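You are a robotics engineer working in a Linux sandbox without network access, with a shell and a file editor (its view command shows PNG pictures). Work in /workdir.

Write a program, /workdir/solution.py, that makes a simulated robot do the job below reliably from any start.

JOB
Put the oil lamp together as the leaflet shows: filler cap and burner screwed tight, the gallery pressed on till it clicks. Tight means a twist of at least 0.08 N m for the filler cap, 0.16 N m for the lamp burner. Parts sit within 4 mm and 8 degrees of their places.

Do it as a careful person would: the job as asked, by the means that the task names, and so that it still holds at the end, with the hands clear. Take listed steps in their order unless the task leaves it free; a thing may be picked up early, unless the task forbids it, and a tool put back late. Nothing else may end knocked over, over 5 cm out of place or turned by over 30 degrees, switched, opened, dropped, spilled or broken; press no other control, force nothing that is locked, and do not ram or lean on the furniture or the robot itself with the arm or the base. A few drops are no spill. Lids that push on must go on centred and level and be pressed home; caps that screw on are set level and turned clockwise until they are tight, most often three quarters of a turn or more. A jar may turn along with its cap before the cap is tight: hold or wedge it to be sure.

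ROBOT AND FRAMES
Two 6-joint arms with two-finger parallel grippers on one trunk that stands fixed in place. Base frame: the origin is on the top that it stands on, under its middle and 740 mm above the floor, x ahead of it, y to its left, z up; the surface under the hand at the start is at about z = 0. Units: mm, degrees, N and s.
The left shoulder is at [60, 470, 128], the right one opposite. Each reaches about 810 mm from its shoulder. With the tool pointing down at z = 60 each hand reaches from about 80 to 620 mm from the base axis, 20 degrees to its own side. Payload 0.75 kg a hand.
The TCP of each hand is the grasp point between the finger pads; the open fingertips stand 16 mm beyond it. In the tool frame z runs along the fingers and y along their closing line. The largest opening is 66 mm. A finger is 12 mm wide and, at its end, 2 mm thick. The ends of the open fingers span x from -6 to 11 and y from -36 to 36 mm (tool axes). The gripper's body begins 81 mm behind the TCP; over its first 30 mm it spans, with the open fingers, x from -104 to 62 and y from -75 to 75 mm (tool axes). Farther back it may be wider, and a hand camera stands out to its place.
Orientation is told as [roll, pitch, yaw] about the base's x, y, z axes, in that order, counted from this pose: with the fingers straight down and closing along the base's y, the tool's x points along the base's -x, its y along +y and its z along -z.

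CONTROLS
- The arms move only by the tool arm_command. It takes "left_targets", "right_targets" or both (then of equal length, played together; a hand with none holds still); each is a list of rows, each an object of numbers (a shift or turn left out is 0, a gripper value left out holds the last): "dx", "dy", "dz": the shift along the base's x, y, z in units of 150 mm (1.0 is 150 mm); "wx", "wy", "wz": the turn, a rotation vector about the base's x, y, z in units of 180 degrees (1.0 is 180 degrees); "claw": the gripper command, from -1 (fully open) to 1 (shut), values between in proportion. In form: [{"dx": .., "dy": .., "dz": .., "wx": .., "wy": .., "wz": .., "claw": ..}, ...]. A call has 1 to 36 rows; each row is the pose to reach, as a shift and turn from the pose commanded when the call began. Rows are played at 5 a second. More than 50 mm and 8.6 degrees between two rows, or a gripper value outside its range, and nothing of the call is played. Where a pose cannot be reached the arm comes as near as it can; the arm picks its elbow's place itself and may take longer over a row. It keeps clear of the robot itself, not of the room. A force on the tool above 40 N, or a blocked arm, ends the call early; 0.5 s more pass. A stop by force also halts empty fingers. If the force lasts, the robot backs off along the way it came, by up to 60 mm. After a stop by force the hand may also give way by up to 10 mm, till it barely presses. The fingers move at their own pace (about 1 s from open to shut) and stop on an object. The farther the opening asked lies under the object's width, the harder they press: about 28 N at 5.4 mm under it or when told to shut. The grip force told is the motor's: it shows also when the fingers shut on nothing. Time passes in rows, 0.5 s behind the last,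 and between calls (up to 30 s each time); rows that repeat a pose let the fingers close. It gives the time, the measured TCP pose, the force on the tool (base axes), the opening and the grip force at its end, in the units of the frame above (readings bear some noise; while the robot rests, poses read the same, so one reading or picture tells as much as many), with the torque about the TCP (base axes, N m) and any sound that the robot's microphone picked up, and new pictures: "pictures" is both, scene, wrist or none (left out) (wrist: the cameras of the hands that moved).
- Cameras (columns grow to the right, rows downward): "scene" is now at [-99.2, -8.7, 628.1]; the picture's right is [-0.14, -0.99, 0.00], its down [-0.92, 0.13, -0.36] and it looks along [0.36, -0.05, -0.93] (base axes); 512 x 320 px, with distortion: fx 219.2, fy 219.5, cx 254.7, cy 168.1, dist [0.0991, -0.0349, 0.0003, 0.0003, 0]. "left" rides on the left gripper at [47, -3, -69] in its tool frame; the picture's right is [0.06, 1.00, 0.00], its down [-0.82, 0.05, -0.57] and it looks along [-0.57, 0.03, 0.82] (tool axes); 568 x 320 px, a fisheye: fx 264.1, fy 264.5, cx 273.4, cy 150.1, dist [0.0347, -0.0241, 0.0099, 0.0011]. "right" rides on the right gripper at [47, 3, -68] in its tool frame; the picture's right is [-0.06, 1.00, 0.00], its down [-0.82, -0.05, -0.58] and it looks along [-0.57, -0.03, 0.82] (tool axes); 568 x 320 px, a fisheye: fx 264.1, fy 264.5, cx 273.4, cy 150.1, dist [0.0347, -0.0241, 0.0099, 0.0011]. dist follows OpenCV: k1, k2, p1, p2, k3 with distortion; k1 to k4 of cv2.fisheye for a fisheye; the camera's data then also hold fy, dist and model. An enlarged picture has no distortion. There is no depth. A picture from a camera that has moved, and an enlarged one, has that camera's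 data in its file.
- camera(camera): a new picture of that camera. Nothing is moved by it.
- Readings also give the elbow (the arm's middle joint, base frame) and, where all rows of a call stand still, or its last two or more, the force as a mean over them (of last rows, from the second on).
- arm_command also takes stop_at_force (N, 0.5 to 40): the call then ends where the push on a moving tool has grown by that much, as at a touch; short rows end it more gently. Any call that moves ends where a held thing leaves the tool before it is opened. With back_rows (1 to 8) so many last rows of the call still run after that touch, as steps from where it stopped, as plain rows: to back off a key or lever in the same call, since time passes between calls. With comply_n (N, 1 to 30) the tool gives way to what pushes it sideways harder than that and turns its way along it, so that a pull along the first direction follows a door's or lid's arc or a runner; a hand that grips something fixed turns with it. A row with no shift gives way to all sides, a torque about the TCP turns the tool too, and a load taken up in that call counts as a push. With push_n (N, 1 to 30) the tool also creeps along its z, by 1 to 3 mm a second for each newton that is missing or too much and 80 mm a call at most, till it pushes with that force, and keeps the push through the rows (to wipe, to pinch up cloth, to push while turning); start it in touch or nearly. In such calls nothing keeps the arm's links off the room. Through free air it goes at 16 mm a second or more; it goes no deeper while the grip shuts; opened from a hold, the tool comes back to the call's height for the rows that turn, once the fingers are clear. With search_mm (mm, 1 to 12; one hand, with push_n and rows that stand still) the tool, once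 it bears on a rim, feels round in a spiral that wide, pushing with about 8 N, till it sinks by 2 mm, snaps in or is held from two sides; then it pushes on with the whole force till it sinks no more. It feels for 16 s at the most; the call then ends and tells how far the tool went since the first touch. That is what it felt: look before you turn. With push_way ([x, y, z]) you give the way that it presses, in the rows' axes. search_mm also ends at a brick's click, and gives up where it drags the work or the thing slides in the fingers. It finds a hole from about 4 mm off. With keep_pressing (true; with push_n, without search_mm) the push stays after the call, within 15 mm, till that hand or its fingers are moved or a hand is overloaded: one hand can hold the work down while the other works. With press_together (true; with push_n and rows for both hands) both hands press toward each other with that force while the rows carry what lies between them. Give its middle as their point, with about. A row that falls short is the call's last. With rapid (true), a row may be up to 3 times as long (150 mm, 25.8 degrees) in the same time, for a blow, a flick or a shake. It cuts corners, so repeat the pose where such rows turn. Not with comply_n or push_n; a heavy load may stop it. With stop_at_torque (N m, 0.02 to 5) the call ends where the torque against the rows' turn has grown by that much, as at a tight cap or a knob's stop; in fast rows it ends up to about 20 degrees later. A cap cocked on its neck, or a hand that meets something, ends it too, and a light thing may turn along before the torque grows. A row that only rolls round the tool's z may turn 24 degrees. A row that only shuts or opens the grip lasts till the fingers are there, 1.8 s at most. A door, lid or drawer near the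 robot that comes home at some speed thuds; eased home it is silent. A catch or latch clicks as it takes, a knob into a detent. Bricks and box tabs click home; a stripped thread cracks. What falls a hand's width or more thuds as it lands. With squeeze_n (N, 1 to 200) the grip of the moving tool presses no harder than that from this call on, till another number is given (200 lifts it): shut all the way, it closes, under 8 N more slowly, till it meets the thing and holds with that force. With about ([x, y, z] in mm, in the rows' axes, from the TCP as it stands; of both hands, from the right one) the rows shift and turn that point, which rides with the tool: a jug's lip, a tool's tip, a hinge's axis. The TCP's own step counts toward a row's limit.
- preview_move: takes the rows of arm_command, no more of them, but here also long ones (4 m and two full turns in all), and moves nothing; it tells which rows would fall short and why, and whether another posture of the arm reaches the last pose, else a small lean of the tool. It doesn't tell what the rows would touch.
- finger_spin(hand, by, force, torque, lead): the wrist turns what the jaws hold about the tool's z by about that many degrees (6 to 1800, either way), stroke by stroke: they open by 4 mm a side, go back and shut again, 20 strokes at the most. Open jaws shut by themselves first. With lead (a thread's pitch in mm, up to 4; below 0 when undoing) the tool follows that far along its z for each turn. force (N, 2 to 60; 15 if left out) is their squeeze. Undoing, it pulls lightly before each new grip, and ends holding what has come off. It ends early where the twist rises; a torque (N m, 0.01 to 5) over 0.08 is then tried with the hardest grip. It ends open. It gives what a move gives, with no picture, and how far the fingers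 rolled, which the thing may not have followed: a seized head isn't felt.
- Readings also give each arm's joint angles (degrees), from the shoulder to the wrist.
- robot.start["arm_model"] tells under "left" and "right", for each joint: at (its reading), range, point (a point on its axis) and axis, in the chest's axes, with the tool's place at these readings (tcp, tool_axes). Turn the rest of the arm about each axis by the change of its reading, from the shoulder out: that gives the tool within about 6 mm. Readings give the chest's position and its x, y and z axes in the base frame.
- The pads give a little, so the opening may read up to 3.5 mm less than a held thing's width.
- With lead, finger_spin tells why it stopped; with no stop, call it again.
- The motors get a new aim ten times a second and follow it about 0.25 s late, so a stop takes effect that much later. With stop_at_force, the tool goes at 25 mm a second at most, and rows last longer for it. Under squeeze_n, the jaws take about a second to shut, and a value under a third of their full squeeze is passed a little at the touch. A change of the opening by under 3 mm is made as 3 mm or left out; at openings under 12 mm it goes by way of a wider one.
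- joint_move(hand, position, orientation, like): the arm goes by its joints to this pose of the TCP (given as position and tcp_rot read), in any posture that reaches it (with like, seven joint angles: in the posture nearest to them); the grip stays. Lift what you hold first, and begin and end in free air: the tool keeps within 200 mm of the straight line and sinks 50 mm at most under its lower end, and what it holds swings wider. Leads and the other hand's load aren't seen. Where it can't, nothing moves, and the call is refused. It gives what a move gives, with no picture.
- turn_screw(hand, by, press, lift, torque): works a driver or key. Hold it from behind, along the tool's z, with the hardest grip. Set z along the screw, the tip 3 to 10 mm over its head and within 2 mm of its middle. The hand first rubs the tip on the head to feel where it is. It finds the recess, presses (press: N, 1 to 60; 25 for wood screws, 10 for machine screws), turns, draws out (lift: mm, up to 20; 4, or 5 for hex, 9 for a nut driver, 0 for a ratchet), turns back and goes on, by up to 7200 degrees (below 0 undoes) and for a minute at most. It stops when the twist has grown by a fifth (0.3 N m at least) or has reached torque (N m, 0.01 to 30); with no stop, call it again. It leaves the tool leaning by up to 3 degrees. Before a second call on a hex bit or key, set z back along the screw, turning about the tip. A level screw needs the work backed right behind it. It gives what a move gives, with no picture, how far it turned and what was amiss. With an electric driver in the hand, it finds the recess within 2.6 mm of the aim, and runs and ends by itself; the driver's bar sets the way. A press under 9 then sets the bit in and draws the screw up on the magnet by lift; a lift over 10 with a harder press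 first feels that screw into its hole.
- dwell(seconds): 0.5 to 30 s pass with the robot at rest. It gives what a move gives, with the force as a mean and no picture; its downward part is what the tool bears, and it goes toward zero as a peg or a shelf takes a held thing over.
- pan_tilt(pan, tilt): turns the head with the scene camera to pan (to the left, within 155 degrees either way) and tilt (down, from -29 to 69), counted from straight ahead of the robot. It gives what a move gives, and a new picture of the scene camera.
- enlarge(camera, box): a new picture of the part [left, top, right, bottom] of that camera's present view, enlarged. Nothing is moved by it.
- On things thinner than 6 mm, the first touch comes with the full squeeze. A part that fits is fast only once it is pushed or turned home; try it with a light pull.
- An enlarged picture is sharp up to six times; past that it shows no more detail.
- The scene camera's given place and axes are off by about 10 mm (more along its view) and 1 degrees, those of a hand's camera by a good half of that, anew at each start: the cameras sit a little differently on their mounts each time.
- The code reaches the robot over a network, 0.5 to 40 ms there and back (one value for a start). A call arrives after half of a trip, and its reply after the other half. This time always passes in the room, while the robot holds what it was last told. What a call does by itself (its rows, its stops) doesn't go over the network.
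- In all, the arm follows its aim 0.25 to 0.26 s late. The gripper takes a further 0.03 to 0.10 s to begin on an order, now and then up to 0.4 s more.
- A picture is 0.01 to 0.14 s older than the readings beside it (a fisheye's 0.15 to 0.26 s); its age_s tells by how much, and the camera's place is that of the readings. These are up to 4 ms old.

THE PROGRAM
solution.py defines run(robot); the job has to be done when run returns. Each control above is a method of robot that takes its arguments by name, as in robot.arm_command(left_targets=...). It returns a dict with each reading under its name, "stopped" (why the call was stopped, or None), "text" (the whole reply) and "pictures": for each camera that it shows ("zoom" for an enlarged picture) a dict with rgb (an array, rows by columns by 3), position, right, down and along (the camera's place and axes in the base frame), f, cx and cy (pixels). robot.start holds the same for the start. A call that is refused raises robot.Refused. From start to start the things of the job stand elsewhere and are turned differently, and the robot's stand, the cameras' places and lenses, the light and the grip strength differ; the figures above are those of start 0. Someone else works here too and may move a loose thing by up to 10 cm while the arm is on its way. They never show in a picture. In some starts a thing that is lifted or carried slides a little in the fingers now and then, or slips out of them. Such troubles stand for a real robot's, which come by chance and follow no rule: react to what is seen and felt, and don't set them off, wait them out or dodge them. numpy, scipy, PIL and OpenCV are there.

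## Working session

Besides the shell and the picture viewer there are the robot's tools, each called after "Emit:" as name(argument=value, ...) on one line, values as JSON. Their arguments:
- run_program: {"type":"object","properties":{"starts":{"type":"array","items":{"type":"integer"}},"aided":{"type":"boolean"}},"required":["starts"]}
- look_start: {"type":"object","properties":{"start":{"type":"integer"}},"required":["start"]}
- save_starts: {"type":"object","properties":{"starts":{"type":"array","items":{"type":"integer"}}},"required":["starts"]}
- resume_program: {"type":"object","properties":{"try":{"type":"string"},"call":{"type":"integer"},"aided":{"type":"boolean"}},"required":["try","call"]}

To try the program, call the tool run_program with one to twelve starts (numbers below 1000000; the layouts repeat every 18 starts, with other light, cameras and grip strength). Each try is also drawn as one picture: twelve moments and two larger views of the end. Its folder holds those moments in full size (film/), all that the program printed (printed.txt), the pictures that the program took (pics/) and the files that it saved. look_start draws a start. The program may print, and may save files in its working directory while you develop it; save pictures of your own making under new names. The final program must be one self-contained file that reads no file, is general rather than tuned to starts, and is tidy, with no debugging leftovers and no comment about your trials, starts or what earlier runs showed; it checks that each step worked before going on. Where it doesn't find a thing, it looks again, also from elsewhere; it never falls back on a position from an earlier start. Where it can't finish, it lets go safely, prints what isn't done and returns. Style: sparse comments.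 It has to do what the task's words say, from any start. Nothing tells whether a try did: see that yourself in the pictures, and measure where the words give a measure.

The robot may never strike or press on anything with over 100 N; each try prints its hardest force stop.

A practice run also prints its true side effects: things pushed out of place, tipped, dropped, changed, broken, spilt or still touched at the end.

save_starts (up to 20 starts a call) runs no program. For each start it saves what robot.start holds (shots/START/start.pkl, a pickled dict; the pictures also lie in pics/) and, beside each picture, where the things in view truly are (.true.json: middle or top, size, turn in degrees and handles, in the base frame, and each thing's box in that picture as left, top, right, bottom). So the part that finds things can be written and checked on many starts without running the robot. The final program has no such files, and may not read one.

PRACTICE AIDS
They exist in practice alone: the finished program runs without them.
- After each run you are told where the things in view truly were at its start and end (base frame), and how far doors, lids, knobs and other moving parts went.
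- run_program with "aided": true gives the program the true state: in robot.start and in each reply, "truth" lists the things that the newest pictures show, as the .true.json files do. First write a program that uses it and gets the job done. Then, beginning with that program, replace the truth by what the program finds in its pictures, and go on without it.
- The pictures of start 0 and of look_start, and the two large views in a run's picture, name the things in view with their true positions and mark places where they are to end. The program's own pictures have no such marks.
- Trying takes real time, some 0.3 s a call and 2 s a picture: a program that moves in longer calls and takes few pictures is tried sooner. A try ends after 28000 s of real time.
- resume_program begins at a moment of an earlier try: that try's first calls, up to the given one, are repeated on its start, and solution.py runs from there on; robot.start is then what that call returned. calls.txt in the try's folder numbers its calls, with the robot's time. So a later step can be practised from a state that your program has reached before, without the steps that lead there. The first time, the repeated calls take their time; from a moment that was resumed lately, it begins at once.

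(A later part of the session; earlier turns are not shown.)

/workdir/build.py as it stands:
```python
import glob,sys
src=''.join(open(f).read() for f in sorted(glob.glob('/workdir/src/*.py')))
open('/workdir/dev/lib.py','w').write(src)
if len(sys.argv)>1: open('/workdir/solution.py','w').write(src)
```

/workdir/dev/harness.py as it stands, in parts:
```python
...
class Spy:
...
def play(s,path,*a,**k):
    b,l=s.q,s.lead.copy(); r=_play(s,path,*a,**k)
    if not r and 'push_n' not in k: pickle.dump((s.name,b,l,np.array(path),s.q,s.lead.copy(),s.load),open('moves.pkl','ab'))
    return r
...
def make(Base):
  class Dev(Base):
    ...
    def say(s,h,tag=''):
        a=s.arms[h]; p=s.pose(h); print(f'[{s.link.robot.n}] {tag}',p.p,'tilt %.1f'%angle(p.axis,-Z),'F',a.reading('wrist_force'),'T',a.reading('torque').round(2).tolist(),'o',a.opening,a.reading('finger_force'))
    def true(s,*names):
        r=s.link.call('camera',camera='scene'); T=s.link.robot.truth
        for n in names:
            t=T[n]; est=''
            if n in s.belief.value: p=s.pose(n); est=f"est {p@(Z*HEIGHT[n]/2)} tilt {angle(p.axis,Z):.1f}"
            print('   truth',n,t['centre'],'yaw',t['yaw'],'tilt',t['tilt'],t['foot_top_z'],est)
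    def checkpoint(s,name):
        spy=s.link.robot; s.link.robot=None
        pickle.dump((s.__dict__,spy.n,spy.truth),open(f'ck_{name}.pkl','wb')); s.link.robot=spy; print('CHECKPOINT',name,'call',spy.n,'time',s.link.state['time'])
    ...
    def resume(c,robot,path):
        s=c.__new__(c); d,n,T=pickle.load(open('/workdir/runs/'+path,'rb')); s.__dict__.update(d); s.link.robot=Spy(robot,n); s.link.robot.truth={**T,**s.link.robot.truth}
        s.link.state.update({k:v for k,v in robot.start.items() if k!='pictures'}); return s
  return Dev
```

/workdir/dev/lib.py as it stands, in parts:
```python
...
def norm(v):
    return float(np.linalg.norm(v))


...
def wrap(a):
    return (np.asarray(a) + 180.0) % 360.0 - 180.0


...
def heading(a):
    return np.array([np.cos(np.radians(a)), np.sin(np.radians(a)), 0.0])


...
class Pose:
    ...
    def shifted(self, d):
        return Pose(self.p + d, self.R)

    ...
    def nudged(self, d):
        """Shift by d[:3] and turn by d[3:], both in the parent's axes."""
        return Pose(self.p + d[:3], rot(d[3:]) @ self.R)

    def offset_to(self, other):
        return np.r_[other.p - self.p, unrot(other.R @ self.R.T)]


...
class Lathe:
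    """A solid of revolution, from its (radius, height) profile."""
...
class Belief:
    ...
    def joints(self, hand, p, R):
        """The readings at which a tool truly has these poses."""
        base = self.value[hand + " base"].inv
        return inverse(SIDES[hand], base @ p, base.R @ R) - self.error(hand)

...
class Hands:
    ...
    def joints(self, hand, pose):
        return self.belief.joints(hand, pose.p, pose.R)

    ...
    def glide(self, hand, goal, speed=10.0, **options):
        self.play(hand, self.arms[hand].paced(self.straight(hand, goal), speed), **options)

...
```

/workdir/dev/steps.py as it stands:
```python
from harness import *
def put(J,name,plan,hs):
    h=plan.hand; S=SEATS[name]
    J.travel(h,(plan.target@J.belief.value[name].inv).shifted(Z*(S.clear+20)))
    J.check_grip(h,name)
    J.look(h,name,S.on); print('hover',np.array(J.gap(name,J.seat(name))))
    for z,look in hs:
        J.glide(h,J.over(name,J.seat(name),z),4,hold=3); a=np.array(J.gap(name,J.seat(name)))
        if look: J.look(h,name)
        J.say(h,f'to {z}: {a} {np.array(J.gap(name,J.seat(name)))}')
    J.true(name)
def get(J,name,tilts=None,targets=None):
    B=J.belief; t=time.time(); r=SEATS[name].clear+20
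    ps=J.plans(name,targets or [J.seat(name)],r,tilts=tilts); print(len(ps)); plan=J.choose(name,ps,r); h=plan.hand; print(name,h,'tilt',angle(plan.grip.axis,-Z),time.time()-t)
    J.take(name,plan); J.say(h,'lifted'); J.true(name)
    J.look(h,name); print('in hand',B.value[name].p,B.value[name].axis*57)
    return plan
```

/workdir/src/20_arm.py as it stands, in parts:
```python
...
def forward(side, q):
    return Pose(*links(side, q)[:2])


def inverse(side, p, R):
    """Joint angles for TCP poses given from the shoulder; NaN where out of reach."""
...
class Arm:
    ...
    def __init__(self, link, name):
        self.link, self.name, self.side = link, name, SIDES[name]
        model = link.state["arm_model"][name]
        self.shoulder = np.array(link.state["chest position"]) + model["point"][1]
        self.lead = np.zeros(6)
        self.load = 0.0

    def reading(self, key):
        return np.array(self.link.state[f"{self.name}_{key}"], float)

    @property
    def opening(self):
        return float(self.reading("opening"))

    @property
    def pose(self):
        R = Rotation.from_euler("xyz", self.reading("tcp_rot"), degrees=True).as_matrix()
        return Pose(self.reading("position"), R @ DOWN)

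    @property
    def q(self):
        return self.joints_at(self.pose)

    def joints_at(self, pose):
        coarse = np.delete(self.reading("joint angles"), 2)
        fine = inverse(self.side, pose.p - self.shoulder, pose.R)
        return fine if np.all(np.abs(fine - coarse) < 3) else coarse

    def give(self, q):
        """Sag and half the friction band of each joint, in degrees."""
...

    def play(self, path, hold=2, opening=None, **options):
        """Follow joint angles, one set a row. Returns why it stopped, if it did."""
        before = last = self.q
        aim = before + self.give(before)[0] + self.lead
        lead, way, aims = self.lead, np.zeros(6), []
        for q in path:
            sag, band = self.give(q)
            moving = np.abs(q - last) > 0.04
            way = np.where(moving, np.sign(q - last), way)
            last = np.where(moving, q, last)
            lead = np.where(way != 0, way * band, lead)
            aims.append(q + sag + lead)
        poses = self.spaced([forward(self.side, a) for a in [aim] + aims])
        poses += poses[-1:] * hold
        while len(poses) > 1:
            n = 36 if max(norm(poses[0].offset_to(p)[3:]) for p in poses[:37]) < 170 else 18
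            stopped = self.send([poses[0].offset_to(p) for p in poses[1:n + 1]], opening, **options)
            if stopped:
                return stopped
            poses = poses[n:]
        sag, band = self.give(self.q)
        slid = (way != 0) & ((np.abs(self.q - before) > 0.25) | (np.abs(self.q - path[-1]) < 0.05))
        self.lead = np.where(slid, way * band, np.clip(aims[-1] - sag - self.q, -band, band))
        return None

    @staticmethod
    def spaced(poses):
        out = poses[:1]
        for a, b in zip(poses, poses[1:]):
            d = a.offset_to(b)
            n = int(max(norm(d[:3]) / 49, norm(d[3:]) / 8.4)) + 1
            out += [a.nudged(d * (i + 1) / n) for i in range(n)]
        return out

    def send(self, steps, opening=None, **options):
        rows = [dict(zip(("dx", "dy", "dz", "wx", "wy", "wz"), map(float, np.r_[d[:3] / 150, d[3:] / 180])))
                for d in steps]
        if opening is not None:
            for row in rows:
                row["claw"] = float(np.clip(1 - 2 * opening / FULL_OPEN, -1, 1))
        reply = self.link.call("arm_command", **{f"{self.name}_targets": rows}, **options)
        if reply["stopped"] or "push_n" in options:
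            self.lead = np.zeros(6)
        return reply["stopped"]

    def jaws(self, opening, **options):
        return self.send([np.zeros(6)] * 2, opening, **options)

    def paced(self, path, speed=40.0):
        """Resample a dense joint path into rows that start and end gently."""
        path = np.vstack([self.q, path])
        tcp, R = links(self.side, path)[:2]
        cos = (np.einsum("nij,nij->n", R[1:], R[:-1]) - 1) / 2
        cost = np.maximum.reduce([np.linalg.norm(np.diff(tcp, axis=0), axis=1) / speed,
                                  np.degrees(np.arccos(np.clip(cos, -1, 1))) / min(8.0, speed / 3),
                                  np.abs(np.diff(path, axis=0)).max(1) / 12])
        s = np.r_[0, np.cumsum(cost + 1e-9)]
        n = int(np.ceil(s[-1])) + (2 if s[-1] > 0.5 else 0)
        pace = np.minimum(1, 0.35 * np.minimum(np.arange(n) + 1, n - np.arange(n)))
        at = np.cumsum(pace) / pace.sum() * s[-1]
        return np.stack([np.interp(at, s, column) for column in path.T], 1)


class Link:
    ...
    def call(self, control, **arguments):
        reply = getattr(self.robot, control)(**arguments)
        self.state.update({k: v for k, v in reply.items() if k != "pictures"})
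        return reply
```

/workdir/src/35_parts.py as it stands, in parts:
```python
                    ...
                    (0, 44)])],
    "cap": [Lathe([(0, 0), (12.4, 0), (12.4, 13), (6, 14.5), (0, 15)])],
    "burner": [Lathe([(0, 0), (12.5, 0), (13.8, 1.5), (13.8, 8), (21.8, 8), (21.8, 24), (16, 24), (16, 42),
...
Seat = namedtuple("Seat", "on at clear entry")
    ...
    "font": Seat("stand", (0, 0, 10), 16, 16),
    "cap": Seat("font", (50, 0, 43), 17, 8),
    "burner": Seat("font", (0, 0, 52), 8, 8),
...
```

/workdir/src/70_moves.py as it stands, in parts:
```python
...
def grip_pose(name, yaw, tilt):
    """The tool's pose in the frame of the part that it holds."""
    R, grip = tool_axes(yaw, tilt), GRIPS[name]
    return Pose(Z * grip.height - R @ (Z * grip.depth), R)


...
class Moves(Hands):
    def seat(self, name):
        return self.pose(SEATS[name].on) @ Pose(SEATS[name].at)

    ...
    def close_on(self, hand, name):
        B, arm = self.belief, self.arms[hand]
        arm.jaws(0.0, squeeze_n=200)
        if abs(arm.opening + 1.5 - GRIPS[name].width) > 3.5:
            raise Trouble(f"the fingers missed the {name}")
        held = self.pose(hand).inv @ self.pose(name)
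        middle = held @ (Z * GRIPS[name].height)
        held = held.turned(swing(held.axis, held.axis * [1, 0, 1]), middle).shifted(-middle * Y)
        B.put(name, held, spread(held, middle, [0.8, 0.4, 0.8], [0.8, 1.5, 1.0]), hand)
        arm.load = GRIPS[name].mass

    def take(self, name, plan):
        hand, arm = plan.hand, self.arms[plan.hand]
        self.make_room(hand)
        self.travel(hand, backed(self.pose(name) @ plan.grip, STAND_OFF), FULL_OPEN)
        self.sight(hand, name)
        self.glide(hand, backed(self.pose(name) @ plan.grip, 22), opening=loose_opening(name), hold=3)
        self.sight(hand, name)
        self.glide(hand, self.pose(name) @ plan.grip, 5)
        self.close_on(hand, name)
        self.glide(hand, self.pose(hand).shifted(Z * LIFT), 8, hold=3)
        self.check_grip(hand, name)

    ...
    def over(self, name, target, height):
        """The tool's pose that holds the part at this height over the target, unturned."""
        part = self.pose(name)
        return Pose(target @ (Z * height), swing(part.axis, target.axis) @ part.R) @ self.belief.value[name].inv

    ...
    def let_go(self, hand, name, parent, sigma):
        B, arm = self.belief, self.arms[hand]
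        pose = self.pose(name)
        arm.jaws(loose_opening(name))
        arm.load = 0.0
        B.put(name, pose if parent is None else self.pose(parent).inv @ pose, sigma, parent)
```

Emit:
resume_program(try="010_start0", call=52, aided=true)

```text
start 0: the program ran to its end; ended at 238 s after 82 calls; force stops 0; side effects: none; picture: runs/014_start0/film.png
truly, at the start (base frame, mm): iron lamp stand middle [244.0, -6.0, 13.0], turned -98.0 degrees; brass lamp font middle [114.0, 200.0, 30.0], turned -25.0 degrees; shade ring middle [308.0, 244.0, 6.0], turned -100.0 degrees; round wick middle [99.0, -141.0, 13.0], turned -26.0 degrees; flame spreader middle [379.0, -199.0, 16.0], turned 174.0 degrees; glass chimney middle [92.0, -231.0, 75.0], turned -21.0 degrees; green lamp shade middle [352.0, -330.0, 44.0], turned 121.0 degrees; filler cap middle [367.0, -88.0, 8.0], turned 21.0 degrees; lamp burner middle [235.0, -176.0, 14.0], turned 160.0 degrees; chimney gallery middle [212.0, -393.0, 14.0], turned -97.0 degrees; drilled block middle [383.0, 80.0, 10.0], turned -90.0 degrees; oil lamp leaflet middle [554.0, 183.0, 133.0], turned -94.0 degrees
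truly, at the end (base frame, mm): iron lamp stand middle [244.0, -6.0, 13.0], turned -98.0 degrees; brass lamp font middle [243.0, -7.0, 40.0], turned 0.0 degrees; shade ring middle [308.0, 244.0, 6.0], turned -100.0 degrees; round wick middle [99.0, -141.0, 13.0], turned -26.0 degrees; flame spreader middle [379.0, -199.0, 16.0], turned 174.0 degrees; glass chimney middle [92.0, -231.0, 75.0], turned -21.0 degrees; green lamp shade middle [352.0, -330.0, 44.0], turned 121.0 degrees; filler cap middle [367.0, -88.0, 8.0], turned 21.0 degrees; lamp burner middle [235.0, -176.0, 14.0], turned 160.0 degrees; chimney gallery middle [212.0, -393.0, 14.0], turned -97.0 degrees; drilled block middle [383.0, 80.0, 10.0], turned -90.0 degrees; oil lamp leaflet middle [554.0, 183.0, 133.0], turned -94.0 degrees
7] [-0.02  0.05 -0.02]
4 0 [ 0.   -0.19  0.1  -0.13  0.14  0.01] [  69.2   31.2   60.     1.5   87.3 -113.7] [ 0.03  0.05 -0.01]
2 0.2 [ 0.03 -0.19  0.21 -0.18 -0.1   0.03] [  69.2   31.2   60.1    1.5   87.  -113.7] [ 0.18  0.13 -0.03]
2 0.4 [ 0.03 -0.23  0.3  -0.18 -0.16  0.03] [  69.2   31.2   60.1    1.5   87.  -113.7] [ 0.15  0.02 -0.05]
2 0.6 [-0.02 -0.21  0.56 -0.13 -0.3  -0.02] [  69.2   31.2   60.4    1.5   86.8 -113.7] [ 0.28  0.07 -0.02]
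2 0.7 [-0.02 -0.23  0.62 -0.13 -0.33 -0.03] [  69.2   31.1   60.5    1.5   86.8 -113.7] [ 0.09  0.   -0.02]
2 0.8 [ 0.01 -0.19  0.75 -0.12 -0.29 -0.  ] [  69.2   31.1   60.7    1.5   86.8 -113.7] [ 0.26  0.07  0.01]
2 0.9 [ 0.02 -0.21  0.88 -0.16 -0.3   0.01] [  69.2   31.1   60.8    1.5   86.7 -113.7] [ 0.2   0.04  0.02]
2 1 [ 0.01 -0.23  0.92 -0.16 -0.32  0.  ] [  69.2   31.1   60.8    1.5   86.7 -113.7] [-0.03 -0.05  0.  ]
2 1 [ 0.01 -0.23  0.94 -0.16 -0.34  0.  ] [  69.2   31.1   60.9    1.5   86.7 -113.7] [-0.03  0.   -0.01]
2 1 [ 0.01 -0.25  0.97 -0.16 -0.35 -0.  ] [  69.2   31.1   60.9    1.5   86.7 -113.7] [-0.05 -0.06  0.01]
2 0.8 [ 0.03 -0.26  0.99 -0.2  -0.27  0.02] [  69.2   31.1   60.9    1.5   86.8 -113.7] [-0.21 -0.14 -0.01]
2 0.6 [ 0.04 -0.25  0.61 -0.2   0.1   0.04] [  69.2   31.1   60.5    1.5   87.2 -113.7] [-0.17 -0.1  -0.01]
2 0.5 [ 0.03 -0.31  0.67 -0.16  0.01  0.02] [  69.2   31.1   60.5    1.5   87.2 -113.7] [-0.21 -0.07  0.02]
2 0.4 [ 0.01 -0.17  0.4  -0.03  0.09  0.  ] [  69.2   31.1   60.4    1.6   87.1 -113.7] [ 0.25  0.03  0.01]
2 0.3 [-0.01 -0.23  0.48  0.01 -0.03 -0.01] [  69.2   31.1   60.4    1.6   87.1 -113.7] [-0.07 -0.09  0.01]
2 0.2 [-0.   -0.21  0.4   0.01  0.03 -0.  ] [  69.2   31.1   60.4    1.7   87.1 -113.7] [-0.06 -0.08  0.01]
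2 0.1 [ 0.02 -0.26  0.46 -0.18 -0.28  0.01] [  69.2   31.1   60.4    1.5   86.8 -113.7] [ 0.2   0.17  0.  ]
2 0 [ 0.02 -0.26  0.46 -0.18 -0.28  0.01] [  69.2   31.1   60.4    1.5   86.8 -113.7] [ 0.09  0.12 -0.01]
2 0 [ 0.02 -0.26  0.44 -0.18 -0.26  0.01] [  69.2   31.1   60.4    1.5   86.8 -113.7] [ 0.11  0.04 -0.04]
dither 3 10 1 [ 0.05 -0.28  0.21 -0.24 -0.27  0.07] [ 0.04  0.11  0.17  0.05  0.07  0.11]
dither 2 8 2 [ 0.04 -0.17  0.02 -0.3  -0.26  0.07] [ 0.05  0.12  0.16  0.07  0.08  0.13]
runup 3 1 [-0.1  -1.19 -0.29 -0.28 -0.27 -0.04] [ 0.06  0.1   0.22  0.06  0.17  0.09]
runup 3 4 [-0.06 -1.18 -0.13 -0.38 -0.31 -0.13] [ 0.06  0.11  0.1   0.06  0.18  0.16]
runup 6 6 [-0.13 -1.22 -0.05 -0.22 -0.43 -0.26] [ 0.06  0.12  0.15  0.08  0.22  0.11]
```

```bash
cd /workdir && head -22 runs/014_start0/printed.txt
```

```text
band [ 0.12  1.04  0.35  0.18  0.22  0.17]
hold 0 [-0.01  0.05 -0.08 -0.1  -0.23 -0.01] [  69.2   31.3   59.9    1.5   86.8 -113.7] [ 0.21  0.14 -0.02]
hold 0 [ 0.03  0.02 -0.01 -0.2  -0.31  0.03] [  69.2   31.3   59.9    1.5   86.8 -113.7] [ 0.23  0.14  0.02]
hold 0 [-0.01  0.03 -0.01 -0.1  -0.28 -0.02] [  69.2   31.3   60.     1.5   86.8 -113.7] [ 0.2   0.12 -0.04]
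hold 0 [-0.    0.02  0.01 -0.1  -0.29 -0.  ] [  69.2   31.3   60.     1.5   86.8 -113.7] [ 0.18  0.13 -0.01]
hold 0 [-0.01 -0.    0.06 -0.1  -0.33 -0.01] [  69.2   31.3   60.     1.5   86.7 -113.7] [ 0.18  0.12  0.  ]
4 0.2 [ 0.05 -0.07  0.14 -0.18 -0.15  0.05] [  69.2   31.3   60.     1.5   86.9 -113.7] [-0.21 -0.1   0.01]
4 0.4 [ 0.02 -0.02  0.03 -0.17  0.13  0.02] [  69.2   31.3   60.     1.5   87.1 -113.7] [-0.19 -0.08  0.  ]
4 0.6 [-0.   -0.12  0.18 -0.12  0.22  0.  ] [  69.2   31.3   60.     1.5   87.3 -113.7] [-0.19 -0.14  0.02]
4 0.7 [-0.   -0.12  0.16 -0.12  0.24  0.  ] [  69.2   31.3   60.     1.5   87.4 -113.7] [-0.12 -0.03 -0.02]
4 0.8 [ 0.01 -0.13  0.17 -0.12  0.23  0.01] [  69.2   31.3   60.     1.5   87.4 -113.7] [-0.2  -0.08 -0.01]
4 0.9 [ 0.02 -0.1   0.15 -0.16  0.31  0.02] [  69.2   31.2   60.1    1.5   87.4 -113.7] [-0.08 -0.06  0.02]
4 1 [ 0.02 -0.15  0.26 -0.16  0.25  0.02] [  69.2   31.2   60.1    1.5   87.4 -113.7] [-0.15 -0.09  0.03]
4 1 [ 0.01 -0.17  0.3  -0.16  0.24  0.02] [  69.2   31.2   60.1    1.5   87.4 -113.7] [-0.13 -0.04  0.05]
4 1 [-0.01 -0.2   0.33 -0.16  0.24 -0.01] [  69.2   31.2   60.1    1.5   87.4 -113.7] [-0.11 -0.09 -0.03]
4 0.8 [-0.02 -0.23  0.37 -0.16  0.22 -0.01] [  69.2   31.2   60.2    1.5   87.4 -113.7] [-0.2  -0.06 -0.02]
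4 0.6 [-0.03 -0.2   0.31 -0.11  0.39 -0.02] [  69.2   31.2   60.2    1.5   87.5 -113.7] [-0.26 -0.08 -0.05]
4 0.5 [-0.03 -0.2   0.29 -0.11  0.41 -0.02] [  69.2   31.2   60.1    1.5   87.5 -113.7] [-0.19 -0.1   0.03]
4 0.4 [ 0.03 -0.22  0.23 -0.16  0.36  0.04] [  69.2   31.2   60.     1.5   87.5 -113.7] [-0.26 -0.08  0.  ]
4 0.3 [-0.   -0.13  0.04  0.02  0.54  0.01] [  69.2   31.2   60.     1.7   87.5 -113.7] [ 0.2   0.02  0.  ]
4 0.2 [ 0.01 -0.13  0.04 -0.17  0.23  0.02] [  69.2   31.2   60.     1.5   87.3 -113.7] [ 0.23  0.15 -0.02]
4 0.1 [ 0.01 -0.13  0.04 -0.17  0.23  0.02] [  69.2   31.2   60.     1.5   87.3 -113.7] [ 0.2   0.13 -0.02]
```

```bash
cd /workdir && cat > solution.py <<'E'
import sys; sys.path.insert(0,'/workdir/dev')
from steps import *
def run(robot):
    np.set_printoptions(precision=1,suppress=True,linewidth=200,sign=' ')
    J=make(Moves).resume(robot,'010_start0/ck_font.pkl'); B=J.belief
    h='left'; a=J.arms[h]; J.glide(h,J.pose(h).shifted(Z*20)); g0=J.pose(h)
    rng=np.random.default_rng(0)
    for mode in ('plain','circle'):
      for i in range(6):
        g=g0.shifted(np.r_[rng.normal(size=2)*30,0]); J.glide(h,g.shifted(Z*20)); J.glide(h,g,5)
        out=[]
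        for k in range(6):
            e=(g.p-J.pose(h).p)*[1,1,0]; out.append(e[:2])
            if norm(e)<.35: break
            if mode=='plain': rows=[np.r_[e-.3*Z,0,0,0]]
            else: rows=[np.r_[e-.3*Z+r*heading(120*j),0,0,0] for j,r in enumerate((3,3,2.5,2,1.5,1,0))]
            a.send(rows)
        dn=[]
        for k in range(3):
            a.send([np.r_[0,0,-1.5*j,0,0,0] for j in(1,2)]); dn.append(g.p-J.pose(h).p)
        print(mode,*[f'{norm(e):.1f}' for e in out],'| down',*dn)
E
```

```text
(no output)
```

Emit:
resume_program(try="010_start0", call=52)

```text
start 0: the program ran to its end; ended at 229 s after 106 calls; force stops 0; side effects: none; picture: runs/015_start0/film.png
truly, at the start (base frame, mm): iron lamp stand middle [244.0, -6.0, 13.0], turned -98.0 degrees; brass lamp font middle [114.0, 200.0, 30.0], turned -25.0 degrees; shade ring middle [308.0, 244.0, 6.0], turned -100.0 degrees; round wick middle [99.0, -141.0, 13.0], turned -26.0 degrees; flame spreader middle [379.0, -199.0, 16.0], turned 174.0 degrees; glass chimney middle [92.0, -231.0, 75.0], turned -21.0 degrees; green lamp shade middle [352.0, -330.0, 44.0], turned 121.0 degrees; filler cap middle [367.0, -88.0, 8.0], turned 21.0 degrees; lamp burner middle [235.0, -176.0, 14.0], turned 160.0 degrees; chimney gallery middle [212.0, -393.0, 14.0], turned -97.0 degrees; drilled block middle [383.0, 80.0, 10.0], turned -90.0 degrees; oil lamp leaflet middle [554.0, 183.0, 133.0], turned -94.0 degrees
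truly, at the end (base frame, mm): iron lamp stand middle [244.0, -6.0, 13.0], turned -98.0 degrees; brass lamp font middle [243.0, -7.0, 40.0], turned 0.0 degrees; shade ring middle [308.0, 244.0, 6.0], turned -100.0 degrees; round wick middle [99.0, -141.0, 13.0], turned -26.0 degrees; flame spreader middle [379.0, -199.0, 16.0], turned 174.0 degrees; glass chimney middle [92.0, -231.0, 75.0], turned -21.0 degrees; green lamp shade middle [352.0, -330.0, 44.0], turned 121.0 degrees; filler cap middle [367.0, -88.0, 8.0], turned 21.0 degrees; lamp burner middle [235.0, -176.0, 14.0], turned 160.0 degrees; chimney gallery middle [212.0, -393.0, 14.0], turned -97.0 degrees; drilled block middle [383.0, 80.0, 10.0], turned -90.0 degrees; oil lamp leaflet middle [554.0, 183.0, 133.0], turned -94.0 degrees
plain 1.2 1.1 1.1 0.7 0.4 0.5 | down [ 0.1  0.9  4. ] [ 0.3  0.5  8.2] [  0.4   0.7  11.9]
plain 1.2 1.2 1.1 1.1 1.1 1.2 | down [ 0.   1.6  0.1] [ 0.1  1.7  3.3] [-0.5  2.7  3.5]
plain 0.4 0.3 | down [-0.1 -0.3  1.8] [ 0.2 -0.9  5.3] [ 0.2 -0.8  7.6]
plain 1.6 1.5 1.1 0.7 0.7 0.7 | down [ 0.   1.4  5.1] [-0.5  1.1  7.6] [-0.3  0.4 11.7]
plain 0.7 0.6 0.6 0.6 0.6 0.8 | down [ 0.4  0.8  0.3] [ 0.2  1.8  2.4] [ 0.4  1.4  7. ]
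plain 1.1 1.1 1.1 1.1 0.4 0.6 | down [ 0.7 -0.1  2.8] [ 1.1 -0.2  5.4] [ 0.8  0.7  6.1]
circle 1.4 1.8 0.7 0.6 0.1 | down [ 0.1  0.6 -3.2] [ 0.4  0.2 -0.2] [-0.   0.5  1.9]
circle 1.2 1.3 0.6 0.9 0.4 0.6 | down [-0.1  0.9 -3.1] [-0.1  1.4 -0.4] [ 0.   0.5  4.5]
circle 0.2 | down [-0.1 -0.3  2.6] [-0.3 -0.4  4.2] [-0.3 -0.   6.6]
circle 0.5 1.1 0.1 | down [-0.6  0.7  3.7] [-0.5  1.1  6. ] [-0.4  1.2  8.4]
circle 0.1 | down [ 0.1 -0.1  0.8] [ 0.  -0.1  3. ] [-0.5 -0.7  7.9]
circle 1.2 1.4 0.1 | down [-0.1  0.4  4.3] [ 0.   0.4  8.5] [-0.4  1.1  9.4]
```

```bash
cd /workdir && tail -5 runs/011_start0/calls.txt; cat >> dev/steps.py <<'E'
def roll(J,h,by,step=8.0,**o):
    a=J.arms[h]; n=max(1,int(abs(by)/step)); z=a.pose.axis
    done=0
    while done<n:
        m=min(n-done,int(170/step),36)
        st=a.send([np.r_[0,0,0,z*by/n*(i+1)] for i in range(m)],**o); done+=m
        if st: return st
E
cat > solution.py <<'E'
import sys; sys.path.insert(0,'/workdir/dev')
from steps import *
def run(robot):
    J=make(Moves).resume(robot,'011_start0/ck_capon.pkl'); B=J.belief
    h='right'; a=J.arms[h]
    a.send([np.r_[-1.5,0,6,0,0,0]]*2); J.say(h); J.true('cap')
    a.jaws(32); J.say(h); J.true('cap')
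    a.jaws(0); J.say(h,a.q); J.true('cap')
    for s in range(3):
        for k in range(6):
            st=roll(J,h,45,stop_at_torque=.1); J.say(h,f'{a.q[5]:.0f} {st}'); J.true('cap')
            if st: break
        if st: break
        a.jaws(32); roll(J,h,-270); a.jaws(0)
    J.checkpoint('tight')
    for k in range(6):
        st=roll(J,h,2,2); J.say(h,f'{a.q[5]:.1f} {st}'); J.true('cap')
    J.true('font')
E
```

```text
72 122.0 s camera
73 160.5 s finger_spin
74 160.6 s camera
75 187.3 s finger_spin
76 187.3 s camera
```

Emit:
resume_program(try="011_start0", call=72, aided=true)

```text
start 0: the program ran to its end; ended at 151 s after 37 calls; force stops 0; side effects: lamp font is still touched; lamp filler is still touched; picture: runs/016_start0/film.png
truly, at the start (base frame, mm): iron lamp stand middle [244.0, -6.0, 13.0], turned -98.0 degrees; brass lamp font middle [114.0, 200.0, 30.0], turned -25.0 degrees; shade ring middle [308.0, 244.0, 6.0], turned -100.0 degrees; round wick middle [99.0, -141.0, 13.0], turned -26.0 degrees; flame spreader middle [379.0, -199.0, 16.0], turned 174.0 degrees; glass chimney middle [92.0, -231.0, 75.0], turned -21.0 degrees; green lamp shade middle [352.0, -330.0, 44.0], turned 121.0 degrees; filler cap middle [367.0, -88.0, 8.0], turned 21.0 degrees; lamp burner middle [235.0, -176.0, 14.0], turned 160.0 degrees; chimney gallery middle [212.0, -393.0, 14.0], turned -97.0 degrees; drilled block middle [383.0, 80.0, 10.0], turned -90.0 degrees; oil lamp leaflet middle [554.0, 183.0, 133.0], turned -94.0 degrees
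truly, at the end (base frame, mm): iron lamp stand middle [244.0, -6.0, 13.0], turned -98.0 degrees; brass lamp font middle [243.0, -6.0, 40.0], turned -3.0 degrees; shade ring middle [308.0, 244.0, 6.0], turned -100.0 degrees; round wick middle [99.0, -141.0, 13.0], turned -26.0 degrees; flame spreader middle [379.0, -199.0, 16.0], turned 174.0 degrees; glass chimney middle [92.0, -231.0, 75.0], turned -21.0 degrees; green lamp shade middle [325.0, -389.0, 44.0], turned 121.0 degrees; filler cap middle [293.0, -8.0, 65.0], turned 70.0 degrees; lamp burner middle [235.0, -176.0, 14.0], turned 160.0 degrees; chimney gallery middle [212.0, -393.0, 14.0], turned -97.0 degrees; drilled block middle [383.0, 80.0, 10.0], turned -90.0 degrees; oil lamp leaflet middle [554.0, 183.0, 133.0], turned -94.0 degrees
64. ] tilt 2.8
[83] 21 None [290.6  -8.   72.7] tilt 3.3 F [ -5.6 -11.9  -0.7] T [0.32, 0.05, 0.04] o 23.4 28.4
   truth cap [293.0, -6.0, 66.0] yaw -103.0 tilt 0 [58.0, 74.0] est [292.5  -6.5  64. ] tilt 4.3
[85] 66 None [290.1  -7.5  72.5] tilt 4.1 F [ -5.9 -10.5   0.2] T [0.4, -0.02, 0.06] o 23.4 28.1
   truth cap [293.0, -7.0, 65.0] yaw -149.0 tilt 0 [58.0, 73.0] est [293.   -7.7  63.9] tilt 5.9
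[87] 111 None [291.   -8.1  71.9] tilt 4.8 F [ -5.2 -10.   -0.5] T [0.18, 0.13, -0.01] o 22.8 28.1
   truth cap [293.0, -9.0, 65.0] yaw 164.0 tilt 0 [58.0, 73.0] est [293.4 -10.2  63.4] tilt 6.8
[89] 156 None [291.4  -7.6  72.7] tilt 5.3 F [ -5.3 -11.9  -0.3] T [0.22, 0.24, 0.05] o 22.8 27.7
   truth cap [293.0, -9.0, 67.0] yaw 117.0 tilt 1 [59.0, 74.0] est [292.1 -10.6  64.2] tilt 6.7
   >> 95 arm_command stopped in row 5 (right hand): the torque grew by the amount asked; the commanded pose is now the measured one
[95] -80 stopped in row 5 (right hand): the torque grew by the amount asked; the commanded pose is now the measured one [292.2  -7.3  68. ] tilt 7.4 F [4.3 5.9 2.3] T [0.17, -0.2, -0.09] o 22.8 27.7
   truth cap [294.0, -8.0, 65.0] yaw 81.0 tilt 1 [57.0, 73.0] est [290.8  -7.1  59. ] tilt 5.5
CHECKPOINT tight call 96 time 146.7
[97] -79.4 None [291.7  -7.6  68.1] tilt 7.4 F [3.1 6.5 2.8] T [-0.12, -0.1, 0.03] o 22.5 27.7
   truth cap [293.0, -8.0, 65.0] yaw 80.0 tilt 1 [57.0, 73.0] est [290.3  -7.3  59.1] tilt 5.4
[99] -78.0 None [291.2  -7.5  67.9] tilt 7.4 F [-0.1 -0.9  1. ] T [0.09, 0.03, 0.13] o 22.5 27.7
   truth cap [293.0, -8.0, 65.0] yaw 78.0 tilt 1 [57.0, 73.0] est [289.8  -7.2  59. ] tilt 5.4
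[101] -76.0 None [291.2  -7.7  67.9] tilt 7.4 F [3.3 6.7 3.7] T [-0.02, 0.02, 0.13] o 22.5 28.1
   truth cap [293.0, -8.0, 65.0] yaw 76.0 tilt 0 [57.0, 73.0] est [289.9  -7.3  59. ] tilt 5.4
[103] -73.8 None [291.1  -7.7  67.9] tilt 7.4 F [-1.5 -2.1 -0.5] T [0.18, -0.01, 0.2] o 22.5 27.7
   truth cap [293.0, -8.0, 65.0] yaw 74.0 tilt 0 [57.0, 72.0] est [289.8  -7.2  59. ] tilt 5.4
[105] -71.7 None [291.1  -7.6  68. ] tilt 7.5 F [-0.9 -2.5  0.6] T [0.16, 0.02, 0.13] o 22.5 28.3
   truth cap [293.0, -8.0, 65.0] yaw 72.0 tilt 0 [57.0, 72.0] est [289.9  -7.1  59. ] tilt 5.4
[107] -69.9 None [291.1  -7.7  67.8] tilt 7.4 F [3.1 7.4 3.9] T [-0.08, 0.18, 0.09] o 22.5 28.4
   truth cap [293.0, -8.0, 65.0] yaw 70.0 tilt 0 [57.0, 72.0] est [289.9  -7.2  58.8] tilt 5.4
   truth font [243.0, -6.0, 40.0] yaw -3.0 tilt 0 [10.0, 70.0] est [243.   -6.8  40.3] tilt 0.1
```

```bash
cd /workdir && cut -c1-130 runs/016_start0/printed.txt | head -30
```

```text
[73]  [295.1  -6.5  74.2] tilt 2.4 F [3.2 1.9 2.8] T [0.41, -0.05, 0.0] o 23.7 27.9
   truth cap [293.0, -6.0, 67.0] yaw 36.0 tilt 1 [59.0, 75.0] est [293.1  -6.7  65.4] tilt 0.4
[75]  [292.6  -7.   73.3] tilt 2.2 F [-1.5 -3.3  0.1] T [0.18, -0.08, 0.02] o 31.5 0.0
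   truth cap [293.0, -6.0, 66.0] yaw 36.0 tilt 0 [59.0, 74.0] est [290.5  -7.3  64.5] tilt 0.2
[77] [  62.8   36.5   64.8   -1.2   80.8 -114.4] [292.4  -7.1  73.2] tilt 2.2 F [-2.8 -5.6  1.4] T [0.18, -0.19, -0.03] o 23.7 27.
   truth cap [293.0, -7.0, 66.0] yaw 36.0 tilt 0 [59.0, 74.0] est [290.3  -7.4  64.4] tilt 0.3
[79] -70 None [292.5  -8.4  73.2] tilt 2.6 F [-2.5 -7.6 -0.4] T [0.07, -0.02, 0.02] o 23.7 28.0
   truth cap [293.0, -7.0, 66.0] yaw -9.0 tilt 0 [58.0, 73.0] est [291.   -7.   64.4] tilt 1.3
[81] -24 None [291.7  -8.6  72.8] tilt 2.9 F [-0.4 -2.1  2. ] T [-0.21, 0.26, 0.03] o 23.4 28.0
   truth cap [293.0, -7.0, 66.0] yaw -56.0 tilt 0 [58.0, 73.0] est [291.9  -6.5  64. ] tilt 2.8
[83] 21 None [290.6  -8.   72.7] tilt 3.3 F [ -5.6 -11.9  -0.7] T [0.32, 0.05, 0.04] o 23.4 28.4
   truth cap [293.0, -6.0, 66.0] yaw -103.0 tilt 0 [58.0, 74.0] est [292.5  -6.5  64. ] tilt 4.3
[85] 66 None [290.1  -7.5  72.5] tilt 4.1 F [ -5.9 -10.5   0.2] T [0.4, -0.02, 0.06] o 23.4 28.1
   truth cap [293.0, -7.0, 65.0] yaw -149.0 tilt 0 [58.0, 73.0] est [293.   -7.7  63.9] tilt 5.9
[87] 111 None [291.   -8.1  71.9] tilt 4.8 F [ -5.2 -10.   -0.5] T [0.18, 0.13, -0.01] o 22.8 28.1
   truth cap [293.0, -9.0, 65.0] yaw 164.0 tilt 0 [58.0, 73.0] est [293.4 -10.2  63.4] tilt 6.8
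[89] 156 None [291.4  -7.6  72.7] tilt 5.3 F [ -5.3 -11.9  -0.3] T [0.22, 0.24, 0.05] o 22.8 27.7
   truth cap [293.0, -9.0, 67.0] yaw 117.0 tilt 1 [59.0, 74.0] est [292.1 -10.6  64.2] tilt 6.7
   >> 95 arm_command stopped in row 5 (right hand): the torque grew by the amount asked; the commanded pose is now the measured on
[95] -80 stopped in row 5 (right hand): the torque grew by the amount asked; the commanded pose is now the measured one [292.2  -7
   truth cap [294.0, -8.0, 65.0] yaw 81.0 tilt 1 [57.0, 73.0] est [290.8  -7.1  59. ] tilt 5.5
CHECKPOINT tight call 96 time 146.7
[97] -79.4 None [291.7  -7.6  68.1] tilt 7.4 F [3.1 6.5 2.8] T [-0.12, -0.1, 0.03] o 22.5 27.7
   truth cap [293.0, -8.0, 65.0] yaw 80.0 tilt 1 [57.0, 73.0] est [290.3  -7.3  59.1] tilt 5.4
[99] -78.0 None [291.2  -7.5  67.9] tilt 7.4 F [-0.1 -0.9  1. ] T [0.09, 0.03, 0.13] o 22.5 27.7
   truth cap [293.0, -8.0, 65.0] yaw 78.0 tilt 1 [57.0, 73.0] est [289.8  -7.2  59. ] tilt 5.4
[101] -76.0 None [291.2  -7.7  67.9] tilt 7.4 F [3.3 6.7 3.7] T [-0.02, 0.02, 0.13] o 22.5 28.1
   truth cap [293.0, -8.0, 65.0] yaw 76.0 tilt 0 [57.0, 73.0] est [289.9  -7.3  59. ] tilt 5.4
[103] -73.8 None [291.1  -7.7  67.9] tilt 7.4 F [-1.5 -2.1 -0.5] T [0.18, -0.01, 0.2] o 22.5 27.7
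   truth cap [293.0, -8.0, 65.0] yaw 74.0 tilt 0 [57.0, 72.0] est [289.8  -7.2  59. ] tilt 5.4
```

```bash
cd /workdir && python3 - <<'E'
s=open('src/20_arm.py').read()
a=s.index("    def play(self"); b=s.index("    @staticmethod")
s=s[:a]+'''    def play(self, path, hold=2, opening=None, touching=False, **options):
        """Follow joint angles, one set a row. Returns why it stopped, if it did."""
        before = last = self.q
        band = self.give(before)[1]
        lead, way, aims = np.clip(self.lead, -band, band), np.zeros(6), []
        for q in path:
            sag, band = self.give(q)
            moving = np.abs(q - last) > 0.04
            way = np.where(moving, np.sign(q - last), way)
            last = np.where(moving, q, last)
            lead = np.where(way != 0, way * band, lead)
            aims.append(q + sag + lead)
        poses = self.spaced([self.aim] + [forward(self.side, a) for a in aims])
        poses += poses[-1:] * hold
        while len(poses) > 1:
            n = 36 if max(norm(poses[0].offset_to(p)[3:]) for p in poses[:37]) < 170 else 18
            stopped = self.send([poses[0].offset_to(p) for p in poses[1:n + 1]], opening, **options)
            if stopped:
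                return stopped
            poses = poses[n:]
        if not touching:
            sag, band = self.give(self.q)
            slid = (way != 0) & ((np.abs(self.q - before) > 0.25) | (np.abs(self.q - path[-1]) < 0.05))
            self.aim = forward(self.side, self.q + sag + np.where(slid, way * band, np.clip(self.lead, -band, band)))
        return None

'''+s[b:]
s=s.replace("""        self.lead = np.zeros(6)
        self.load = 0.0
""","""        self.load = 0.0
        self.aim = forward(self.side, self.q + self.give(self.q)[0])
""")
s=s.replace("""    def joints_at(self, pose):""","""    @property
    def lead(self):
        q = self.q
        return wrap(np.nan_to_num(inverse(self.side, self.aim.p, self.aim.R) - q - self.give(q)[0]))

    def joints_at(self, pose):""")
s=s.replace("""        if reply["stopped"] or "push_n" in options:
            self.lead = np.zeros(6)
""","""        self.aim = forward(self.side, self.q) if reply["stopped"] else self.aim.nudged(steps[-1])
""")
s=s.replace("""    def paced(self""","""    def roll(self, degrees, step, sink=0.0, **options):
        \"\"\"Turn about the tool's own axis alone; positive is clockwise seen from behind.\"\"\"
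        n = int(np.ceil(abs(degrees) / step))
        whole = np.r_[sink * self.aim.axis, degrees * self.aim.axis]
        return self.send([whole * (i + 1) / n for i in range(n)], **options)

    def paced(self""")
open('src/20_arm.py','w').write(s)
s=open('src/35_parts.py').read()
s=s.replace('"cap": Seat("font", (50, 0, 43), 17, 8)','"cap": Seat("font", (50, 0, 47), 13, 4)')
s=s.replace('"cap": [Lathe([(0, 0), (12.4, 0), (12.4, 13), (6, 14.5), (0, 15)])]','"cap": [Lathe([(0, 0), (12.4, 0), (12.4, 13), (6, 14.5), (0, 15)])]')
open('src/35_parts.py','w').write(s)
s=open('src/70_moves.py').read()
s=s.replace("[0.8, 0.4, 0.8], [0.8, 1.5, 1.0]","[0.8, 0.4, 0.8], [0.6, 0.8, 0.8]")
s=s.replace("""        self.glide(hand, self.pose(name) @ plan.grip, 5)""","""        self.glide(hand, self.pose(name) @ plan.grip, 5)""")
open('src/70_moves.py','w').write(s)
s=open('dev/harness.py').read()
s=s.replace("    if not r and 'push_n' not in k:","    if not r and not k.get('touching'):")
s=s.replace("s.link.state.update({k:v for k,v in robot.start.items() if k!='pictures'}); return s","""s.link.state.update({k:v for k,v in robot.start.items() if k!='pictures'})
        for a in s.arms.values():
            if 'aim' not in a.__dict__: a.aim=forward(a.side,a.q+a.give(a.q)[0]+a.__dict__.pop('lead'))
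        return s""")
open('dev/harness.py','w').write(s)
s=open('dev/steps.py').read()
s=s.replace("J.glide(h,J.over(name,J.seat(name),z),4,hold=3)","J.glide(h,J.over(name,J.seat(name),z),4,hold=3,touching=z<S.entry+2)")
open('dev/steps.py','w').write(s)
E
python3 build.py
cat > solution.py <<'E'
import sys; sys.path.insert(0,'/workdir/dev')
from steps import *
def run(robot):
    J=make(Moves).resume(robot,'010_start0/ck_font.pkl'); B=J.belief
    name='cap'; plan=get(J,name,(0,)); h=plan.hand; a=J.arms[h]
    put(J,name,plan,[(10,1),(1,1)])
    J.let_go(h,name,'font',[1,1,1,2,2,.1]); J.true(name)
    J.checkpoint('capon')
    for s in range(6):
        tool=J.seat(name).shifted(Z*1.5)@grip_pose(name,0,0)
        q=J.joints(h,tool); q[5]=a.side*70
        J.play(h,a.paced([q]),opening=33); J.say(h,'open')
        a.jaws(0)
        st=a.roll(140,8,1,stop_at_torque=.1); J.say(h,f'{a.q[5]:.0f} {st}'); J.true('cap')
        if st: break
        a.jaws(33)
    J.checkpoint('tight')
    for k in range(14):
        st=a.roll(5,5); t=[J.link.call('dwell',seconds=.5)[h+'_torque'][2]]; J.link.call('camera',camera='scene'); T=J.link.robot.truth; print(round(a.q[5]),t,T['cap']['yaw'],T['font']['yaw'])
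E
```

```text
(no output)
```

Emit:
resume_program(try="010_start0", call=52, aided=true)

```text
start 0: the program ran to its end; ended at 214 s after 92 calls; force stops 0; side effects: none; picture: runs/017_start0/film.png
truly, at the start (base frame, mm): iron lamp stand middle [244.0, -6.0, 13.0], turned -98.0 degrees; brass lamp font middle [114.0, 200.0, 30.0], turned -25.0 degrees; shade ring middle [308.0, 244.0, 6.0], turned -100.0 degrees; round wick middle [99.0, -141.0, 13.0], turned -26.0 degrees; flame spreader middle [379.0, -199.0, 16.0], turned 174.0 degrees; glass chimney middle [92.0, -231.0, 75.0], turned -21.0 degrees; green lamp shade middle [352.0, -330.0, 44.0], turned 121.0 degrees; filler cap middle [367.0, -88.0, 8.0], turned 21.0 degrees; lamp burner middle [235.0, -176.0, 14.0], turned 160.0 degrees; chimney gallery middle [212.0, -393.0, 14.0], turned -97.0 degrees; drilled block middle [383.0, 80.0, 10.0], turned -90.0 degrees; oil lamp leaflet middle [554.0, 183.0, 133.0], turned -94.0 degrees
truly, at the end (base frame, mm): iron lamp stand middle [244.0, -6.0, 13.0], turned -98.0 degrees; brass lamp font middle [245.0, -7.0, 40.0], turned -32.0 degrees; shade ring middle [308.0, 244.0, 6.0], turned -100.0 degrees; round wick middle [99.0, -141.0, 13.0], turned -26.0 degrees; flame spreader middle [379.0, -199.0, 16.0], turned 174.0 degrees; glass chimney middle [92.0, -231.0, 75.0], turned -21.0 degrees; green lamp shade middle [325.0, -389.0, 44.0], turned 121.0 degrees; filler cap middle [273.0, 80.0, 12.0], turned -177.0 degrees; lamp burner middle [235.0, -176.0, 14.0], turned 160.0 degrees; chimney gallery middle [212.0, -393.0, 14.0], turned -97.0 degrees; drilled block middle [383.0, 80.0, 10.0], turned -90.0 degrees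; oil lamp leaflet middle [554.0, 183.0, 133.0], turned -94.0 degrees
.  10.7  0.4] [293.4  -5.5  84.7] tilt 1.7 F [1.8 2.6 3.3] T [-0.19, 0.02, 0.0] o 24.0 27.7
[69] to 1: [2.2 2.7 0.6] [2.2 2.9 0.5] [295.3  -6.6  76.9] tilt 2.2 F [4.1 4.8 9.2] T [-0.34, 0.03, 0.02] o 24.0 27.6
   truth cap [296.0, -6.0, 68.0] yaw 36.0 tilt 5 [59.0, 77.0] est [295.   -6.7  67.9] tilt 0.5
   truth cap [297.0, -6.0, 67.0] yaw 37.0 tilt 9 [58.0, 77.0] est [295.   -6.7  67.9] tilt 0.5
CHECKPOINT capon call 72 time 120.6
[73] open [292.8  -7.1  75.5] tilt 0.4 F [-4.2 -7.3  0. ] T [-0.12, 0.06, 0.01] o 32.7 0.0
[75] 70 None [292.8  -5.6  76.4] tilt 0.7 F [ 2.4  5.1 10. ] T [-0.11, 0.11, 0.01] o 0.0 22.4
   truth cap [273.0, 80.0, 12.0] yaw -177.0 tilt 87 [-5.0, 29.0] est [295.   -6.7  67.9] tilt 0.5
[78] open [293.2  -6.4  75.4] tilt 0.6 F [ 7.3 12.5 -0.3] T [-0.12, 0.14, -0.02] o 33.0 0.1
[80] 70 None [292.3  -6.6  76.7] tilt 1.2 F [ 3.   5.4 -1.2] T [0.02, 0.05, 0.03] o 0.0 21.9
   truth cap [273.0, 80.0, 12.0] yaw -177.0 tilt 87 [-5.0, 29.0] est [295.   -6.7  67.9] tilt 0.5
[83] open [292.1  -6.1  76.9] tilt 0.4 F [-0.6 -1.6  2.1] T [-0.16, 0.08, 0.01] o 33.0 0.1
[85] 69 None [292.   -5.6  75.9] tilt 0.7 F [-1.8 -1.1  2.2] T [-0.18, 0.08, 0.04] o 0.0 21.8
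   truth cap [273.0, 80.0, 12.0] yaw -177.0 tilt 87 [-5.0, 29.0] est [295.   -6.7  67.9] tilt 0.5
[88] open [291.1  -5.3  75.8] tilt 0.0 F [-5.9 -8.  -0.7] T [0.19, -0.02, -0.06] o 33.0 0.0
[90] 69 None [292.9  -5.2  75.2] tilt 0.3 F [-0.6 -0.9  0. ] T [0.06, -0.02, 0.0] o 0.0 22.3
   truth cap [273.0, 80.0, 12.0] yaw -177.0 tilt 87 [-5.0, 29.0] est [295.   -6.7  67.9] tilt 0.5
[93] open [294.4  -6.4  75.2] tilt 0.4 F [ 6.4 12.2 -0.6] T [-0.14, 0.13, 0.0] o 32.7 0.2
[95] 69 None [295.1  -7.1  73.6] tilt 1.0 F [ 6.7 12.7  1. ] T [-0.16, 0.06, 0.0] o 0.0 21.8
   truth cap [273.0, 80.0, 12.0] yaw -177.0 tilt 87 [-5.0, 29.0] est [295.   -6.7  67.9] tilt 0.5
[98] open [294.8  -6.5  76.1] tilt 0.4 F [0.7 1.9 1.2] T [-0.06, 0.04, -0.03] o 33.0 0.0
[100] 70 None [294.   -6.6  73.7] tilt 0.6 F [ 0.1 -2.9 -0.5] T [0.11, -0.14, 0.01] o 0.0 21.8
   truth cap [273.0, 80.0, 12.0] yaw -177.0 tilt 87 [-5.0, 29.0] est [295.   -6.7  67.9] tilt 0.5
CHECKPOINT tight call 102 time 189.0
75 [0.02] -177.0 -32.0
79 [0.01] -177.0 -32.0
85 [0.03] -177.0 -32.0
90 [-0.01] -177.0 -32.0
95 [-0.01] -177.0 -32.0
100 [0.04] -177.0 -32.0
105 [0.05] -177.0 -32.0
110 [0.02] -177.0 -32.0
115 [0.02] -177.0 -32.0
120 [0.01] -177.0 -32.0
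125 [0.06] -177.0 -32.0
130 [0.0] -177.0 -32.0
135 [0.04] -177.0 -32.0
140 [0.02] -177.0 -32.0
```

```bash
cd /workdir && cut -c1-150 runs/017_start0/printed.txt | head -14
```

```text
96
cap right tilt 0.0 0.08728766441345215
[61] lifted [367.  -88.3  47.4] tilt 0.3 F [ 1.6  2.  -4.6] T [0.09, -0.07, 0.03] o 24.0 27.7
   truth cap [367.0, -87.0, 39.0] yaw 21.0 tilt 0 [31.0, 46.0] est [367.6 -88.5  38.7] tilt 0.2
in hand [-0.8  0.  16.5] [  1.4   0.2 -57. ]
hover [ 1.2 33.9  0.3]
[67] to 10: [ 1.  10.7  0.5] [ 1.  10.7  0.4] [293.4  -5.5  84.7] tilt 1.7 F [1.8 2.6 3.3] T [-0.19, 0.02, 0.0] o 24.0 27.7
[69] to 1: [2.2 2.7 0.6] [2.2 2.9 0.5] [295.3  -6.6  76.9] tilt 2.2 F [4.1 4.8 9.2] T [-0.34, 0.03, 0.02] o 24.0 27.6
   truth cap [296.0, -6.0, 68.0] yaw 36.0 tilt 5 [59.0, 77.0] est [295.   -6.7  67.9] tilt 0.5
   truth cap [297.0, -6.0, 67.0] yaw 37.0 tilt 9 [58.0, 77.0] est [295.   -6.7  67.9] tilt 0.5
CHECKPOINT capon call 72 time 120.6
[73] open [292.8  -7.1  75.5] tilt 0.4 F [-4.2 -7.3  0. ] T [-0.12, 0.06, 0.01] o 32.7 0.0
[75] 70 None [292.8  -5.6  76.4] tilt 0.7 F [ 2.4  5.1 10. ] T [-0.11, 0.11, 0.01] o 0.0 22.4
   truth cap [273.0, 80.0, 12.0] yaw -177.0 tilt 87 [-5.0, 29.0] est [295.   -6.7  67.9] tilt 0.5
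```

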